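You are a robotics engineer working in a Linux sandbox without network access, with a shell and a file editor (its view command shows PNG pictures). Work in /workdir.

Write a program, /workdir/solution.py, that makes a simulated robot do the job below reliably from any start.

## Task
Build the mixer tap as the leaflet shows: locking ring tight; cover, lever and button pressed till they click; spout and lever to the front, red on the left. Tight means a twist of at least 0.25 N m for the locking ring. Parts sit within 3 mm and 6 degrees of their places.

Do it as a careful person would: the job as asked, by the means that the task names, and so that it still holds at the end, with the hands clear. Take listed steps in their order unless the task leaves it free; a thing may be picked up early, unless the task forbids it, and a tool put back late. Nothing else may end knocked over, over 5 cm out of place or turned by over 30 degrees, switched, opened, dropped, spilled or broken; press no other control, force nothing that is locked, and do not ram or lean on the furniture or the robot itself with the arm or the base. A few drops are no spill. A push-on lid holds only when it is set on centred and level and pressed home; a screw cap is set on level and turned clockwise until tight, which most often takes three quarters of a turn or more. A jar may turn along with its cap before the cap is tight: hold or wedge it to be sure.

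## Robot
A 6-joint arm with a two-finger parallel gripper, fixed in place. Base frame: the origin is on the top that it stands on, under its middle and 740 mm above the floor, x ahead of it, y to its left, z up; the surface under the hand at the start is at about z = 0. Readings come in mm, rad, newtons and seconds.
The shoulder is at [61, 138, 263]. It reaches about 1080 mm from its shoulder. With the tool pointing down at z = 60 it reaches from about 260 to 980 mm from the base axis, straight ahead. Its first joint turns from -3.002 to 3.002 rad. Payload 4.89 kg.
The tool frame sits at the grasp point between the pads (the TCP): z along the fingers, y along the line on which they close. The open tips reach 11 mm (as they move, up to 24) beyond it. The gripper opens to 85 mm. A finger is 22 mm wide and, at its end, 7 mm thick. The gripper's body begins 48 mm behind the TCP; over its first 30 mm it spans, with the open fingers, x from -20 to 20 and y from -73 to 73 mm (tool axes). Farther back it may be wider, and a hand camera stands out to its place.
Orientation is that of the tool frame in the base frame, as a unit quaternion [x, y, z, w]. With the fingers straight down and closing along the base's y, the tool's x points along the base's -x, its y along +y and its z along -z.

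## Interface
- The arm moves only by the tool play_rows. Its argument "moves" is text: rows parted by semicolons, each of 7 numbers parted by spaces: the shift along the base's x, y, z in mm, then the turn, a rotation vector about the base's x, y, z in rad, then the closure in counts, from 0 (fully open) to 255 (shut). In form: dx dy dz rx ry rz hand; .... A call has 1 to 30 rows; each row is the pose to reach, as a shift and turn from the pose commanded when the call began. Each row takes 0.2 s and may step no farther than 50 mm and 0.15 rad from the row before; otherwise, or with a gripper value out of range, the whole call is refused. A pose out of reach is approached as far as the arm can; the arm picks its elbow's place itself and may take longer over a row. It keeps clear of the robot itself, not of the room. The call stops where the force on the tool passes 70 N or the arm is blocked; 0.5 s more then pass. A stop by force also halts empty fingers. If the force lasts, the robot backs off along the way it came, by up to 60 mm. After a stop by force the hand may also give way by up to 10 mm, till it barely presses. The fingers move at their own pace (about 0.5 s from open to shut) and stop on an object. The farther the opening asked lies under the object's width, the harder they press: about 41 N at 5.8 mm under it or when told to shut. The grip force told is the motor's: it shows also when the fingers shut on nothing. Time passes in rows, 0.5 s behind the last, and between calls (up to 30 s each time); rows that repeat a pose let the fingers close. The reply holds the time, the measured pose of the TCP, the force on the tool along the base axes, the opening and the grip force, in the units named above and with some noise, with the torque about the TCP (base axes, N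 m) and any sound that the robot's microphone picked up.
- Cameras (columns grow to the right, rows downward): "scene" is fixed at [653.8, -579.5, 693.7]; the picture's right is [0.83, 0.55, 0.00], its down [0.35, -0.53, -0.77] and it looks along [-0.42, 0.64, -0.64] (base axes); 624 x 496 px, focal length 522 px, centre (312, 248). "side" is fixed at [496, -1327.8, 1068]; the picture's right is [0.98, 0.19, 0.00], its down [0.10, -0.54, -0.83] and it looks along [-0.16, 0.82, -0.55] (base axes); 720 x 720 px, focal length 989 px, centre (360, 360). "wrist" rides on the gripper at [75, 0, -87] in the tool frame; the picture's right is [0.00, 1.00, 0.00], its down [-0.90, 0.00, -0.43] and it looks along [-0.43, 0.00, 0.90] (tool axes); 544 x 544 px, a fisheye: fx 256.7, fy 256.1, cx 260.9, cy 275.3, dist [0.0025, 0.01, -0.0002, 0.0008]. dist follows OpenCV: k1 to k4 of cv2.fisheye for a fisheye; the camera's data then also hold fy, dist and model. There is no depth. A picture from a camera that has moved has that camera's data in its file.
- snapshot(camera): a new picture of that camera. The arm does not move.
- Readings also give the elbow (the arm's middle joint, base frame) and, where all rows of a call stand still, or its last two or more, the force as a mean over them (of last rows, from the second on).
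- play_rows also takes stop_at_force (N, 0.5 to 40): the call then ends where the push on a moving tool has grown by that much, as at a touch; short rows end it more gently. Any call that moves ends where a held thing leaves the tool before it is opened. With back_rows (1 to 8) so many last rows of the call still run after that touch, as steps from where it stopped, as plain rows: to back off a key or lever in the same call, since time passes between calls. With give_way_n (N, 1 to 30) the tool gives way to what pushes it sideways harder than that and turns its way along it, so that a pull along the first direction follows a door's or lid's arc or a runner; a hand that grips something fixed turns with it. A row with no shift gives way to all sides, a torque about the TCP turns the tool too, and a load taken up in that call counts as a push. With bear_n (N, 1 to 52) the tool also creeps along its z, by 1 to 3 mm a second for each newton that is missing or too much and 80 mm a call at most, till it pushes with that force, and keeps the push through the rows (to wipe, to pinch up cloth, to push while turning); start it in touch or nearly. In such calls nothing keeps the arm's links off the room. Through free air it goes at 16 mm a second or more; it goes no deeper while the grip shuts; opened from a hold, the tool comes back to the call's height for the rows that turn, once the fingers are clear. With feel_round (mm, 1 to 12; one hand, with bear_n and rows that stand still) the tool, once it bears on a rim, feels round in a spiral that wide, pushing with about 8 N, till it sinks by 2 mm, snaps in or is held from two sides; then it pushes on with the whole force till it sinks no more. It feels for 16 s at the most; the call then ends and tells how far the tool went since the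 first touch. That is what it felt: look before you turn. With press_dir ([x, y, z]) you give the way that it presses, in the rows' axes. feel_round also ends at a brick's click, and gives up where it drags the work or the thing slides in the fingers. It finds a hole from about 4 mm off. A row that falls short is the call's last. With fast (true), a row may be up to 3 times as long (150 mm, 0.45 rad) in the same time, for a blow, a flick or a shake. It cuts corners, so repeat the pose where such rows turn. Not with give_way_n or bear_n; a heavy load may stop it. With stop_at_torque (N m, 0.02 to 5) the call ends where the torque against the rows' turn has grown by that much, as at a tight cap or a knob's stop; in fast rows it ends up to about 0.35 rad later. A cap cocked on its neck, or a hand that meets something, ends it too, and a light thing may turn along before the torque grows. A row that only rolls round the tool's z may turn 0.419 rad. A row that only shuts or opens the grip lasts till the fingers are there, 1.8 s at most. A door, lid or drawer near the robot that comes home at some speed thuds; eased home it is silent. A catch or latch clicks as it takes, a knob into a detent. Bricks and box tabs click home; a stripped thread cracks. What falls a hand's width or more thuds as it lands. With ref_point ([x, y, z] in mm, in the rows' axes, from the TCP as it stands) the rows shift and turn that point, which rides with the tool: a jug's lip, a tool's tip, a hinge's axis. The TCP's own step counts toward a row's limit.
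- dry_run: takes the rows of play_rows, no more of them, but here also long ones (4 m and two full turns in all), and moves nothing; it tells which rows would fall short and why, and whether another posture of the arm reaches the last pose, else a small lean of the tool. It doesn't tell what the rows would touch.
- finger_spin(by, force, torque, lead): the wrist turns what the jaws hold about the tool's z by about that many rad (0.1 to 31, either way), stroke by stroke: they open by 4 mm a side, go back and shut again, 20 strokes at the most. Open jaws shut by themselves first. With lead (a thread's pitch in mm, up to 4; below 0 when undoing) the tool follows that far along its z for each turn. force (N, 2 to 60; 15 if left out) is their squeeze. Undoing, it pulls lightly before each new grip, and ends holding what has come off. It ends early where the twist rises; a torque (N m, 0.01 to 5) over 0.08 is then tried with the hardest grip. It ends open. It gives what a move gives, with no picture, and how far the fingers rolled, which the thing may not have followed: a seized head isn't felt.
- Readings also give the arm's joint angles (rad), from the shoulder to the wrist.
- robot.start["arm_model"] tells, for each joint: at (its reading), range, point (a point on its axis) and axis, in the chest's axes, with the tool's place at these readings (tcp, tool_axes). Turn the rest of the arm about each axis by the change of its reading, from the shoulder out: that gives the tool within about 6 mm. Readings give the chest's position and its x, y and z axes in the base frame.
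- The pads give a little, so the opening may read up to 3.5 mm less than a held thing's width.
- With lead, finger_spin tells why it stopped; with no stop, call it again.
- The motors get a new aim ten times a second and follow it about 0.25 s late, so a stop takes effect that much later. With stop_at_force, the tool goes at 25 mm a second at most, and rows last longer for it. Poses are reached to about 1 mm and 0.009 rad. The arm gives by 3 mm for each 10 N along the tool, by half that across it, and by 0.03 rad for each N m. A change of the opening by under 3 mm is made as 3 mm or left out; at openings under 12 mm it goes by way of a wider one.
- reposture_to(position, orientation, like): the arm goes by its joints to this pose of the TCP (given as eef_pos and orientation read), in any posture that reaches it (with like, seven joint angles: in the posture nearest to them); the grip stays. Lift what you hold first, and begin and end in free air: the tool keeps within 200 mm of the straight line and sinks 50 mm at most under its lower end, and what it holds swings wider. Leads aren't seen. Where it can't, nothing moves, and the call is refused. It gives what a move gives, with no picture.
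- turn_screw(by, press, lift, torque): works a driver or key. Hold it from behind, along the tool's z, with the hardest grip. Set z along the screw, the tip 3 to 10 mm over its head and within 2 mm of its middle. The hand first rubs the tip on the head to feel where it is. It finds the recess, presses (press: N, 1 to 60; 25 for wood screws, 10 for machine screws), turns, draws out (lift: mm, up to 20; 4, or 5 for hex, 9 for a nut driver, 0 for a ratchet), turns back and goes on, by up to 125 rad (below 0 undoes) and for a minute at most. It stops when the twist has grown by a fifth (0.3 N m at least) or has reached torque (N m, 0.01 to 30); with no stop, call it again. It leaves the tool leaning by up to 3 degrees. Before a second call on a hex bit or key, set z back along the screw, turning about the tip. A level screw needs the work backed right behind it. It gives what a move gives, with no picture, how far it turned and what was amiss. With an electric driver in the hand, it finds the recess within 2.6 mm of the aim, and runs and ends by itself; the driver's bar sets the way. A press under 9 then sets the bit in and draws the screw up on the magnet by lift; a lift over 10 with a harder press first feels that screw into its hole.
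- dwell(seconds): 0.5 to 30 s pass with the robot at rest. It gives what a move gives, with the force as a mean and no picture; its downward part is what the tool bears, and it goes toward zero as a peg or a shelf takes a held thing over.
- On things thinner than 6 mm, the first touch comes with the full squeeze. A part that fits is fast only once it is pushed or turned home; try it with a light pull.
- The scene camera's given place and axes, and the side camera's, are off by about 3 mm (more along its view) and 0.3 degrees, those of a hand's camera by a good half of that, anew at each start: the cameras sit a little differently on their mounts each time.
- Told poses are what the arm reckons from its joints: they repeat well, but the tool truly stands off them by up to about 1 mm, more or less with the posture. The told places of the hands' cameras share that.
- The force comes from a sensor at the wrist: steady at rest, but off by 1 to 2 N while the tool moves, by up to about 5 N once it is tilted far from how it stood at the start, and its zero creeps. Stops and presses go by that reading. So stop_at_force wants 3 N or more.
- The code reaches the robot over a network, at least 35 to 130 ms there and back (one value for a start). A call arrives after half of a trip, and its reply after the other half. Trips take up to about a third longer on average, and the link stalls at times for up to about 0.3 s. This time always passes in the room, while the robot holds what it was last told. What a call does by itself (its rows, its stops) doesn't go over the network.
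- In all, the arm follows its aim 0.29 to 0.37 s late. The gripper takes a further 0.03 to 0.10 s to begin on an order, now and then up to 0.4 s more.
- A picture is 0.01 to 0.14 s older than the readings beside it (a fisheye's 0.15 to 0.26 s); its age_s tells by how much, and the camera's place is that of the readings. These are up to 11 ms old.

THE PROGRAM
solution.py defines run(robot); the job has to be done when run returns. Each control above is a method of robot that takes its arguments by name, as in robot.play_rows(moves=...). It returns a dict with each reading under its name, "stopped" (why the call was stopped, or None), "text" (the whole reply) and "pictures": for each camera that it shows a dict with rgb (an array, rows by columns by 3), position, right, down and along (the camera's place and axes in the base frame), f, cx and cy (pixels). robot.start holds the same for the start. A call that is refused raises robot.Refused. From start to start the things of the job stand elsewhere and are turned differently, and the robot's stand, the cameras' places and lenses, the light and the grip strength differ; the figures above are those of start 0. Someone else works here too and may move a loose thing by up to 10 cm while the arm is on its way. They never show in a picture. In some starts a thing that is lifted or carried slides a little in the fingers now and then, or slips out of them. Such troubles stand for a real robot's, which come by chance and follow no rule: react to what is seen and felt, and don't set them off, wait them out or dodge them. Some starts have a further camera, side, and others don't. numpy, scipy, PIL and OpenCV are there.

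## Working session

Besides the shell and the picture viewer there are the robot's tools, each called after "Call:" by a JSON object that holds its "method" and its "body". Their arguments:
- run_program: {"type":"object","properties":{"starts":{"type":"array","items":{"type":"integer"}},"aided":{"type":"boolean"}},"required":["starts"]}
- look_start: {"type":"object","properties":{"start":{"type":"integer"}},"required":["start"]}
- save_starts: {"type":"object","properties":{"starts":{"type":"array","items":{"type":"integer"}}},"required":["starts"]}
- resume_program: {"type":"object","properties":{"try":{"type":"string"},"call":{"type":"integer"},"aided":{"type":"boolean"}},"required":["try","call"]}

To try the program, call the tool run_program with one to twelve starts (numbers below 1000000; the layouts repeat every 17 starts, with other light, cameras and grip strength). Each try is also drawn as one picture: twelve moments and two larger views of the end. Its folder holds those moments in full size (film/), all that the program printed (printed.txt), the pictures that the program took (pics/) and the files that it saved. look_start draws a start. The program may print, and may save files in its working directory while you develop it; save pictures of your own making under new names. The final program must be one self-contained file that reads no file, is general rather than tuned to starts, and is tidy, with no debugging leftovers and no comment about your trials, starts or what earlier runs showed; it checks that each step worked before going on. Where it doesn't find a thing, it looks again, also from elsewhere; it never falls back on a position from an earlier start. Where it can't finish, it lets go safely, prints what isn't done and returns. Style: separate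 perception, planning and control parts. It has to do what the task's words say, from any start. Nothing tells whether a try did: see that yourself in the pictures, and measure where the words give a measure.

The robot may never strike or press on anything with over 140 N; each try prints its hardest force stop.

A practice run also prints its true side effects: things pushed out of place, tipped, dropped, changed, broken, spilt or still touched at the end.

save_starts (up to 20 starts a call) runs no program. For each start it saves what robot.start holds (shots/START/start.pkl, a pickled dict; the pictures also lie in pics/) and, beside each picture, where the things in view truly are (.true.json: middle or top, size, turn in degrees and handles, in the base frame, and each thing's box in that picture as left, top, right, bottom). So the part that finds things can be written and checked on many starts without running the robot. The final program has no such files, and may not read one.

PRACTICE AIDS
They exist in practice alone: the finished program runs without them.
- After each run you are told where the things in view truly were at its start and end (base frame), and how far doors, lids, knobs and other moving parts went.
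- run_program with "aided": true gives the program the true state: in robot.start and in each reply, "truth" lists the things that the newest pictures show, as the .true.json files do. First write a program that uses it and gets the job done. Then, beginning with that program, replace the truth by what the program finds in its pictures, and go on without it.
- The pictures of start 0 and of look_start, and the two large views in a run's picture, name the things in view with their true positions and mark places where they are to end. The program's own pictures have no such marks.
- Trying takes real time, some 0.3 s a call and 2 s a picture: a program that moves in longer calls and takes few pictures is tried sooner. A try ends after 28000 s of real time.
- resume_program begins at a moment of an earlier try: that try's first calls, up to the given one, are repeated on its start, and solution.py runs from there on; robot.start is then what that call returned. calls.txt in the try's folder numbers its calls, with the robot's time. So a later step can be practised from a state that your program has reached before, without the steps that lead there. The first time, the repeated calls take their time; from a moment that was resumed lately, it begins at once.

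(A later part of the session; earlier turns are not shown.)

```bash
cd /workdir; cat src/g_job.py; cat dev/lib.py dev/data.py dev/pm.py
```

```text
# ------------------------------------------------------------------ control: the job

LOOKOUT_HEIGHT = 350.0
BOARD_PLACES = [(50, -290, 0), (50, 290, 0)]
OTHER_PLACES = [(60, 0, 0), (170, -150, 0), (170, 150, 0), (40, -430, 0), (40, 430, 0)]


class Job:
    def __init__(self, robot):
        self.arm = Arm(robot)
        self.mount = np.eye(4)
        self.body = None
        self.fixtures = STAND
        self.loose = {}
        self.built = []
        self.load = None

    # ---- getting about

    def obstacles(self, without=None):
        things = [(shape, seen.pose) for shape, seen in self.loose.items() if shape is not without]
        if self.body is not None:
            things += [(BODY, self.body)] + [(step.shape, self.seat_of(step)) for step in self.built]
        return np.vstack([self.fixtures] + [columns(*thing) for thing in things])

    def seat_of(self, step):
        return self.body @ pose_of(UP * step.seat)

    def way_to(self, goal):
        points = hand_points(self.arm.width)
        if self.load:
            points = np.vstack([points, apply(self.load.pose, underside(self.load.shape))])
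        return route(self.arm.pose, goal, points, self.obstacles())

    def go(self, goal):
        if not self.arm.follow(self.way_to(goal), 25.0 if self.load else 36.0):
            raise Setback("the arm was stopped on its way")

    def view(self):
        return View(self.arm.picture(), self.mount)

    def view_from(self, poses):
        """A picture from the first of these poses that is in reach, if any is."""
        for pose in poses:
            if abs(split_tool(pose)[0]) < ROLL_LIMIT and self.arm.reaches(self.way_to(pose)):
                self.go(pose)
                return self.view()
        return None

    # ---- finding the tap body

    def lookouts(self):
        """Pictures of the whole worktop, from more and more places."""
        self.arm.rise(LOOKOUT_HEIGHT, 36.0)
        yield self.view()
        yield View(self.arm.picture("scene"))
        for bearing in (0.0, 0.7, -0.7, 1.3):
            place = np.append(FIRST_AXIS, LOOKOUT_HEIGHT) + 520 * unit(bearing)
            view = self.view_from([tool_pose(place, neutral_yaw(place))])
            if view:
                yield view

    def find_body(self):
        for view in self.lookouts():
            guess = candidates(view, BODY, pose_of((450, 100, 0)), 650)[0]
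            if match(view, BODY, guess[None])[0] > 0.25 and self.measure_body(guess[:3, 3]):
                self.fixtures = np.vstack([STAND, leaflet_columns(self.body)])
                return
            self.arm.rise(LOOKOUT_HEIGHT, 36.0)
        raise Setback("the tap body is not to be seen")

    def measure_body(self, place):
        """Looks at the body from several sides, which also tells how the hand camera sits."""
        self.body = None
        above = self.view_from(viewpoints(place, 300, setbacks=(40, 90)))
        seen = above and sighting([above], BODY, candidates(above, BODY, pose_of(place), 110)[0], STANDING)
        if not seen or seen.score < SEEN:
            return False
        self.body = seen.pose
        views = [self.view_from(viewpoints(seen.pose[:3, 3], height, [angle], [0]))
                 for angle, height in ((0.8, 220), (1.6, 150), (0, 150), (-1.6, 150))]
        views = [view for view in views if view]
        if len(views) < 3:
            return False
        pose, mount = fit(views, BODY.edges, seen.pose, STANDING, MOUNT, (7, 5, 3, 2, 1.5, 1.5), FINGER_ROW)
        print('body', pose[:3, 3].round(1), '%.1f' % (heading(pose) / DEG), mount[:3, 3].round(1), [round(float(match(view, BODY, pose[None])[0]), 2) for view in views])  # DBG
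        if min(match(view, BODY, pose[None])[0] for view in views) < SEEN:
            return False
        self.body, self.mount = pose, mount
        return True

    def track_body(self, view):
        """Takes the body's place from its plate in this picture; tells how far it has moved."""
        seen = sighting([view], PLATE, self.body, STANDING)
        if seen.score < 0.55:
            guess = candidates(view, PLATE, self.body, 115, np.arange(-24, 25, 4) * DEG)[0]
            seen = max(seen, sighting([view], PLATE, guess, STANDING), key=lambda one: one.score)
        print('   plate %.2f' % seen.score, delta(self.body, self.body, seen.pose, PLATE))  # DBG
        if seen.score < 0.3:
            raise Setback("the tap's plate is not to be seen")
        moved = np.linalg.norm((seen.pose - self.body)[:2, 3])
        self.body = seen.pose
        return moved

    # ---- finding the parts

    def survey(self, wanted, first=()):
        """Looks over the worktop, place after place, till the wanted parts are found."""
        shapes = [step.shape for step in STEPS if step not in self.built]
        for shape in wanted:
            self.loose.pop(shape, None)
        found = []
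        for count, place in enumerate([*first, *apply(self.body, BOARD_PLACES + OTHER_PLACES + BOARD_PLACES)]):
            view = self.view_from(viewpoints(place, 250 if count < 7 else 190))
            if view is None:
                continue
            for shape in shapes:
                thorough = shape in wanted and shape not in self.loose and (len(wanted) == 1 or count > 1)
                found += sightings(view, shape, place, 200, shape.rests if thorough else shape.rests[:1])
            self.loose.update(tell_apart(found + list(self.loose.values())))
            print('survey', count, {s.name: (o.pose[:3, 3].round().tolist(), round(o.score, 2)) for s, o in self.loose.items()})  # DBG
            if all(shape in self.loose for shape in wanted):
                return

    def spot(self, view, shape):
        """The part in a close picture: where it was, or else anywhere near by."""
        last = self.loose[shape]
        seen = sighting([view], shape, candidates(view, shape, last.pose, 8)[0])
        if seen.score < 0.6:
            others = [other for other in self.loose.values() if other is not last]
            found = sightings(view, shape, last.pose[:3, 3], 125, shape.rests)
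            seen = tell_apart(found + [seen], others).get(shape, seen)
        print('   spot', shape.name, '%.2f' % seen.score, shape.top(seen.pose).round(1), 'tilt %.1f' % (tilt_of(seen.pose) / DEG), delta(np.eye(4), last.pose, seen.pose, shape))  # DBG
        record('spot', view, shape=shape.name, pose=seen.pose)  # DBG
        if seen.score < SEEN:
            del self.loose[shape]
            raise Setback(f"the {shape.name} is not where it was")
        self.loose[shape] = seen
        return np.linalg.norm(shape.top(seen.pose) - shape.top(last.pose))

    def inspect(self, shape):
        """Close pictures of a loose part, taken while it lay still."""
        if shape not in self.loose:
            self.survey([shape])
        for _ in range(4):
            if shape not in self.loose:
                break
            top = shape.top(self.loose[shape].pose)
            views = [self.view_from(viewpoints(top, top[2] + 70))]
            if views[0] is None:
                raise Setback(f"the {shape.name} is out of reach")
            if self.spot(views[0], shape) < 25:
                return self.find_lug(views) if shape is CARTRIDGE else views
        raise Setback(f"the {shape.name} is not to be seen")

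    def find_lug(self, views):
        """Looks round the cartridge till its lug shows."""
        seen = self.loose[CARTRIDGE]
        top = CARTRIDGE.top(seen.pose)
        for angle in (0.0, 2.1, -2.1, 1.0, -1.0, 2.7):
            view = self.view_from(viewpoints(top, top[2] + 45, [angle], [0, 30]))
            if view:
                views.append(view)
                seen = sighting(views, CARTRIDGE, seen.pose)
                pose = with_lug_in_front(views, seen.pose)
                if pose is not None:
                    self.loose[CARTRIDGE] = Sighting(CARTRIDGE, pose, seen.score)
                    return views
        raise Setback("the cartridge's lug is not to be seen")

    # ---- taking a part

    def choose_grip(self, step, failed):
        pose = self.loose[step.shape].pose
        for grip in grasps(step, pose, self.body, self.obstacles(without=step.shape)):
            tool = pose @ grip
            if any(np.linalg.norm((tool - other)[:3, 3]) < 8 and abs(tool[:3, 1] @ other[:3, 1]) > 0.97 for other in failed):
                continue
            at_tap = over_tap(step, np.linalg.inv(grip), self.body, step.release)
            if self.arm.reaches(self.way_to(tool)) and self.arm.reaches(self.way_to(at_tap)):
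                print('   grip yaw %.0f lean %.0f room %.1f' % (heading(grip) / DEG, np.arccos(min(1, -grip[2, 2])) / DEG, clearance(apply(tool, hand_points(step.opening)), self.obstacles(step.shape))))  # DBG
                return grip
        failed.clear()
        raise Setback(f"the {step.shape.name} is out of reach")

    def take(self, step, failed):
        """Picks the part up; grasps that went wrong are noted in failed and not tried again."""
        arm, shape = self.arm, step.shape
        arm.closure = arm.counts(85)
        views = self.inspect(shape)
        grip = self.choose_grip(step, failed)
        pose = self.loose[shape].pose
        self.go(shifted(pose @ grip, UP * (shape.height - step.tips + 42)))
        seen = sighting(views + [self.view()], shape, pose)
        print('   both %.2f' % seen.score, shape.top(seen.pose).round(1), 'tilt %.1f' % (tilt_of(seen.pose) / DEG), delta(np.eye(4), pose, seen.pose, shape))  # DBG
        if seen.score < SEEN:
            view = self.view_from(viewpoints(shape.top(pose), shape.top(pose)[2] + 70, (1.5, -1.5, 0), (20, 110)))
            seen = sighting(views + [view], shape, pose) if view else seen
            print('   again %.2f' % seen.score)  # DBG
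            if seen.score < SEEN:
                raise Setback(f"the {shape.name} has moved")
            self.go(shifted(pose @ grip, UP * (shape.height - step.tips + 42)))
        pose = levelled(shape, seen.pose)
        self.loose[shape] = Sighting(shape, pose, seen.score)
        tool = pose @ grip
        arm.closure = arm.counts(step.opening)
        arm.follow([shifted(tool, UP * (shape.height - step.tips + 12))], 15.0)
        if not arm.lower(tool[2, 3], 7, 4.0):
            failed.append(tool)
            raise Setback(f"the fingers met something beside the {shape.name}")
        arm.send([tool] * 2)
        held = np.linalg.inv(arm.measured) @ pose
        held[1, 3] -= (held @ (0, 0, step.tips, 1))[1]
        arm.set_opening(max(step.width - 10, 0))
        if abs(arm.width - step.width) > 3:
            failed.append(tool)
            raise Setback(f"the fingers did not close on the {shape.name}")
        self.load = Sighting(shape, held, seen.score)
        self.source = self.loose.pop(shape)
        record('grasp', self.view(), shape=shape.name, tool=arm.measured, held=held)  # DBG

    def check_load(self, step):
        if abs(self.arm.width - step.width) > 4:
            raise Setback(f"the {step.shape.name} has slipped out")

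    # ---- putting it on the tap

    def line_up(self, step):
        """Brings the held part over the tap, by pictures of both; gives the tool's pose at the release."""
        stack = max([BODY.height] + [done.seat + done.shape.height for done in self.built])
        for _ in range(4):
            self.go(over_tap(step, self.load.pose, self.body, stack + 15))
            self.check_load(step)
            view = self.view()
            moved = self.track_body(view)
            self.load = in_hand(view, step.shape, self.arm.measured, self.load.pose)
            if moved < 10:
                break
        return over_tap(step, self.load.pose, self.body, step.release)

    def put_on(self, step):
        """Lowers the held part to its place, feeling for the way in where it is caught."""
        arm = self.arm
        for attempt in range(4):
            goal = self.line_up(step)
            arm.follow([shifted(goal, UP * (step.entry - step.release + 22))], 12.0)
            arm.follow([shifted(goal, UP * (step.entry - step.release + 6))], 8.0)
            arm.tare()
            clicks = arm.clicks
            print('   aim off', (arm.measured - goal)[:2, 3].round(2), 'goal z %.1f' % goal[2, 3])  # DBG
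            free = arm.lower(goal[2, 3] - (0 if step.shape is SLIP_RING else 4), 6, 2.5)
            print('   lowered gap %.1f' % (arm.z - goal[2, 3]))  # DBG
            for reach in (3, 5):
                if not free and arm.z > goal[2, 3] + 2.5:
                    self.check_load(step)
                    arm.bear(12, feel_round=reach)
                    print('   felt gap %.1f' % (arm.z - goal[2, 3]))  # DBG
            self.check_load(step)
            if step.push and arm.clicks == clicks and arm.z < goal[2, 3] + 4:
                arm.bear(step.push)
                print('   pressed gap %.1f' % (arm.z - goal[2, 3]))  # DBG
            if arm.z < goal[2, 3] + 2.5:
                print('   ended off', ((arm.measured - goal)[:3, 3] @ goal[:3, :3]).round(1))  # DBG
                arm.set_opening(step.opening)
                self.load = None
                return arm.clicks > clicks
        raise Setback(f"the {step.shape.name} does not go on")

    def tighten(self, step):
        """Starts the locking ring on its thread and screws it down."""
        arm = self.arm
        grip = self.body @ pose_of(UP * step.release) @ grip_on(step, 0, 0)
        arm.follow([grip], 5.0)
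        arm.set_opening(step.width - 10)
        arm.bear(6, spin=1.5, stop_at_torque=0.4)
        arm.set_opening(step.opening)
        arm.follow([grip], 5.0)
        rolled = 0.0
        for _ in range(4):
            angle, tight = arm.spin(25, 0.45)
            rolled += angle
            if tight:
                break
        arm.set_opening(step.opening)
        print('   rolled %.1f' % rolled, tight)  # DBG

    def look_at_tap(self, step):
        self.go(self.body @ tool_pose((0, 0, step.seat + step.shape.height + 60), 0))
        view = self.view()
        self.track_body(view)
        record('seated', view, shape=step.shape.name, body=self.body)  # DBG
        for done in self.built:  # DBG
            if done is step or done.shape is SPOUT:  # DBG
                s = sighting([view], done.shape, self.seat_of(done), np.array([.5, .5, 2, .01, .01, .1]))  # DBG
                print('   seated', done.shape.name, '%.2f' % s.score, delta(self.body, self.seat_of(done), s.pose, done.shape))  # DBG

    def let_go(self):
        """Puts a held part back where it came from, and lifts the open hand clear."""
        arm = self.arm
        if self.load and arm.width > 3 and self.arm.reading["gripper_force"] > 5:
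            tool = self.source.pose @ np.linalg.inv(self.load.pose)
            arm.follow(self.way_to(shifted(tool, UP * 15)), 25.0)
            arm.lower(tool[2, 3] - 5, 5, 2.5)
            self.loose[self.load.shape] = self.source
        self.load = None
        arm.set_opening(min(arm.width + 12, 85))
        arm.rise(safe_height(arm.pose, hand_points(arm.width), self.obstacles()))

    def carry_out(self, step):
        failed = []
        for _ in range(6):
            try:
                print('STEP', step.shape.name)  # DBG
                self.take(step, failed)
                clicked = self.put_on(step)
                print('   clicked', clicked)  # DBG
                if step.shape is LOCKING_RING:
                    self.tighten(step)
                self.built.append(step)
                self.look_at_tap(step)
                return
            except Setback as setback:
                print(f"Trying again: {setback}.")
                if step in self.built:
                    return
                self.let_go()
        raise Setback(f"the {step.shape.name} could not be fitted")


def run(robot):
    job = Job(robot)
    try:
        job.find_body()
        job.survey([step.shape for step in STEPS])
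        for step in STEPS:
            job.carry_out(step)
        print("The tap is built.")
    except (Setback, robot.Refused) as trouble:
        job.let_go()
        print(f"Stopped: {trouble}. Not done:", ", ".join(step.shape.name for step in STEPS if step not in job.built))
    job.arm.rise(min(280, ceiling(job.arm.pose[:3, 3])))
    import pickle; pickle.dump(RECORD, open('log.pkl', 'wb'))  # DBG
import sys,glob
exec(''.join(open(f).read() for f in sorted(glob.glob('/workdir/src/[abc]_*.py'))))
from data import *
from cam import tile
TN={'tap body':(BODY,22.5),'slip ring':(SLIP_RING,0),'swivel spout':(SPOUT,51),'ceramic cartridge':(CARTRIDGE,1.5),'locking ring':(LOCKING_RING,0),'dome cover':(COVER,0),'tap lever':(LEVER,40),'index button':(BUTTON,0)}
def true_pose(T,n):
    t=T[n];sh,off=TN[n];f=np.radians(t['yaw']-90)
    return upright(np.array(t['centre'])*[1,1,0]-unit(f)*off,f)@(sh.rests[0] if sh is not BODY else np.eye(4))
def overlay(view,shape,pose,half=None,k=4,feat=None):
    u,_,sh=view.trace(*placed(pose[None],shape.edges if feat is None else feat));u=u[sh]
    c=(u.max(0)+u.min(0))/2; half=half or int(np.ptp(u,axis=0).max()/2+12); k=400/(2*half)
    u0=c-half
    M=np.array([[k,0,-k*u0[0]],[0,k,-k*u0[1]]],float)
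    im=cv2.warpAffine(np.clip(view.image*165,0,255).astype(np.uint8),M,(400,400),flags=cv2.INTER_CUBIC)
    for q in (u-u0)*k:
        if np.all(np.abs(q)<5000): cv2.circle(im,(int(round(q[0]*8)),int(round(q[1]*8))),10,(255,0,255),-1,cv2.LINE_AA,3)
    return im
import pickle, cv2, numpy as np, glob, os
def load(s, run='012'):
    L=pickle.load(open(f'/workdir/runs/{run}_start{s}/log.pkl','rb'))
    for l in L: l['pic']['rgb']=cv2.imdecode(np.frombuffer(l['pic']['rgb'],np.uint8),1)
    return L
STARTS=[0,1,2,3,4,6,7,8,10,15,16]
import sys,glob,cv2,numpy as np
from PIL import Image
from cam import tile
# usage: pm.py run idx,idx,... [crop]
fs=sorted(glob.glob(f'/workdir/runs/{sys.argv[1]}/pics/*wrist.png'))[1:]
ims=[]
for i in sys.argv[2].split(','):
    im=np.array(Image.open(fs[int(i)]).convert('RGB'))
    if len(sys.argv)>3: im=cv2.resize(im[200:440,142:382],None,fx=2,fy=2,interpolation=cv2.INTER_CUBIC)
    cv2.putText(im,fs[int(i)][-13:-10],(5,20),0,.7,(255,0,255),2);ims.append(im)
tile(ims,min(4,len(ims)),'/tmp/a.png');print(len(fs))
```

```bash
cd /workdir; ls runs; ls runs/014_start17; grep -v '^      ' runs/014_start17/printed.txt | head -80
```

```text
002_start5
003_start5
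004_start5
005_start5
006_start5
007_start5
008_start5
009_start5
010_start5
011_start5
012_start0
012_start1
012_start10
012_start15
012_start16
012_start2
012_start3
012_start4
012_start6
012_start7
012_start8
012_start9
013_start5
014_start17
014_start18
014_start19
014_start20
014_start23
014_start25
014_start26
014_start32
calls.txt
film
film.png
log.pkl
pics
printed.txt
solution.py
body [334.6 165.3  -0. ] -135.0 [1.6 1.7 0.3] [0.77, 0.66, 0.61, 0.71]
survey 0 {'slip ring': ([-9.0, 345.0, 16.0], 0.92), 'cartridge': ([123.0, 389.0, 8.0], 0.74), 'spout': ([173.0, 311.0, 9.0], 0.69), 'lever': ([222.0, 164.0, 7.0], 0.43)}
survey 1 {'slip ring': ([-9.0, 345.0, 16.0], 0.92), 'cartridge': ([123.0, 389.0, 8.0], 0.74), 'spout': ([173.0, 311.0, 9.0], 0.69), 'lever': ([564.0, -74.0, 10.0], 0.69), 'locking ring': ([457.0, 9.0, 8.0], 0.9), 'cover': ([388.0, -80.0, 8.0], 0.81), 'button': ([526.0, -187.0, 8.0], 0.66)}
STEP slip ring
   spot slip ring 0.93 [ -9.3 345.1  22.9] tilt 0.8 [-0.3 0.6 -0.8 | -0.5 -0.6 -0.8]
   grip yaw -105 lean 0 room 45.9
   both 0.86 [ -9.1 344.9  21.8] tilt 0.5 [0.1 -0.2 -1.1 | 0.4 -0.4 -2.3]
   TRUTH slip ring [-9.0, 344.0, 20.0] -> [334.0, 165.0, 126.0] yaw -58.0 -85.0 tilt 1
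   plate 0.52 [-0.2 -0.0 -0.0 | -0.0 0.0 -0.0]
   hand slip ring close 0.65 [-0.4 -0.1 -0.5 | 0.1 -0.1 -0.0] loose 0.66 [-0.2 0.1 -0.6 | 1.0 -1.1 0.0]
   aim off [-0.06 -0.17] goal z 68.5
   lowered gap -0.6
   ended off [-0.3 -0.4  0.6]
   clicked False
   TRUTH slip ring [334.0, 165.0, 126.0] -> [335.0, 165.0, 39.0] yaw -85.0 -86.0 tilt 0
   plate 0.48 [0.1 -0.0 -0.0 | -0.0 0.0 -0.0]
   seated slip ring 0.25 [0.5 0.2 -2.2 | -0.1 -0.1 -3.8]
STEP spout
   spot spout 0.68 [168.8 310.5  60.3] tilt 3.6 [-0.8 -0.1 -1.1 | -1.7 -0.1 -0.2]
   grip yaw 30 lean 0 room 11.6
   both 0.74 [169.1 310.5  61.3] tilt 4.3 [0.2 -0.0 0.9 | 0.9 -0.8 -0.0]
   TRUTH swivel spout [128.0, 284.0, 34.0] -> [300.0, 133.0, 122.0] yaw -58.0 -40.0 tilt 34
   TRUTH ceramic cartridge [122.0, 390.0, 44.0] -> [126.0, 398.0, 44.0] yaw -152.0 -150.0 tilt 0
   TRUTH spout board [76.0, 322.0, 19.0] -> [84.0, 328.0, 19.0] yaw -58.0 -55.0 tilt 0
   plate 0.44 [-0.3 -0.3 0.0 | 0.0 0.0 -0.1]
   hand spout close 0.00 [0.1 -0.0 0.1 | -0.0 0.0 0.3] loose 0.35 [10.0 0.3 12.1 | -1.5 -12.2 -0.7]
   aim off [ 0.69 -0.01] goal z 92.8
   lowered gap 57.1
   felt gap 57.0
   felt gap 57.1
   TRUTH swivel spout [300.0, 133.0, 122.0] -> [308.0, 137.0, 130.0] yaw -40.0 -34.0 tilt 37
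   plate 0.57 [0.8 0.6 -0.0 | 0.0 0.0 0.0]
   hand spout close 0.05 [-0.2 0.0 -0.3 | 0.0 -0.1 -0.2] loose 0.21 [8.8 -0.7 -4.3 | -0.9 9.1 -0.0]
   aim off [-0.22 -0.41] goal z 89.6
   lowered gap 62.6
   felt gap 60.8
   felt gap 61.7
   TRUTH swivel spout [308.0, 137.0, 130.0] -> [310.0, 148.0, 128.0] yaw -34.0 -34.0 tilt 35
   plate 0.46 [-0.5 -0.4 -0.0 | 0.0 0.0 -0.0]
   hand spout close 0.15 [-0.1 0.1 0.0 | 0.0 0.0 -0.6] loose 0.31 [-9.5 0.2 -2.4 | -2.2 -3.9 -0.4]
   aim off [-0.29  0.53] goal z 87.1
   lowered gap 60.3
   felt gap 61.9
   felt gap 60.9
   TRUTH swivel spout [310.0, 148.0, 128.0] -> [310.0, 136.0, 125.0] yaw -34.0 -34.0 tilt 36
   plate 0.48 [0.2 0.1 -0.0 | 0.0 0.0 0.0]
   hand spout close 0.00 [-0.0 -0.3 -0.0 | 0.1 -0.1 -0.1] loose 0.21 [-7.0 0.0 0.8 | -0.1 11.1 -0.2]
   aim off [-0.57  0.05] goal z 89.2
   lowered gap 61.6
   felt gap 58.3
   felt gap 56.6
Trying again: the spout does not go on.
STEP spout
   TRUTH swivel spout [310.0, 136.0, 125.0] -> [143.0, 283.0, 24.0] yaw -34.0 -49.0 tilt 23
   TRUTH ceramic cartridge [126.0, 398.0, 44.0] -> [97.0, 440.0, 44.0] yaw -150.0 -158.0 tilt 0
   TRUTH spout board [84.0, 328.0, 19.0] -> [46.0, 375.0, 19.0] yaw -55.0 -63.0 tilt 0
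   spot spout 0.57 [172.6 308.4  60.1] tilt 6.5 [3.5 -2.2 -1.2 | 1.5 -2.0 7.9]
   grip yaw 30 lean 0 room 24.1
   both 0.50 [172.5 308.4  60.1] tilt 10.3 [-0.2 0.0 -0.0 | 2.0 -3.4 0.1]
   TRUTH swivel spout [143.0, 282.0, 24.0] -> [306.0, 135.0, 125.0] yaw -46.0 -34.0 tilt 36
   plate 0.49 [-0.2 0.1 -0.0 | 0.0 0.0 0.0]
   hand spout close 0.15 [-0.2 -0.0 -0.1 | 0.1 -0.1 -0.1] loose 0.36 [7.5 0.4 0.4 | 1.2 -11.2 0.9]
   aim off [ 0.18 -0.12] goal z 81.6
   lowered gap 63.8
   felt gap 66.0
   felt gap 64.1
   TRUTH swivel spout [306.0, 135.0, 125.0] -> [309.0, 140.0, 117.0] yaw -34.0 -31.0 tilt 47
   plate 0.56 [0.1 -0.2 -0.0 | 0.0 0.0 -0.1]
   hand spout close 0.00 [0.1 -0.1 0.2 | -0.1 0.1 0.5] loose 0.12 [-7.6 -0.1 -2.9 | -0.3 -9.9 0.3]
   aim off [ 0.07 -0.15] goal z 81.1
   lowered gap 65.5
   felt gap 62.5
   felt gap 62.1
   TRUTH swivel spout [309.0, 140.0, 117.0] -> [306.0, 134.0, 109.0] yaw -31.0 -26.0 tilt 60
   plate 0.36 [0.1 0.5 0.0 | -0.0 -0.0 0.2]
   hand spout close 0.04 [-0.0 0.1 -0.2 | -0.2 -0.0 0.5] loose 0.19 [-9.3 0.4 -2.6 | -0.8 -0.1 -0.8]
   aim off [0.62 0.08] goal z 82.0
   lowered gap 64.3
   felt gap 62.1
   felt gap 61.9
```

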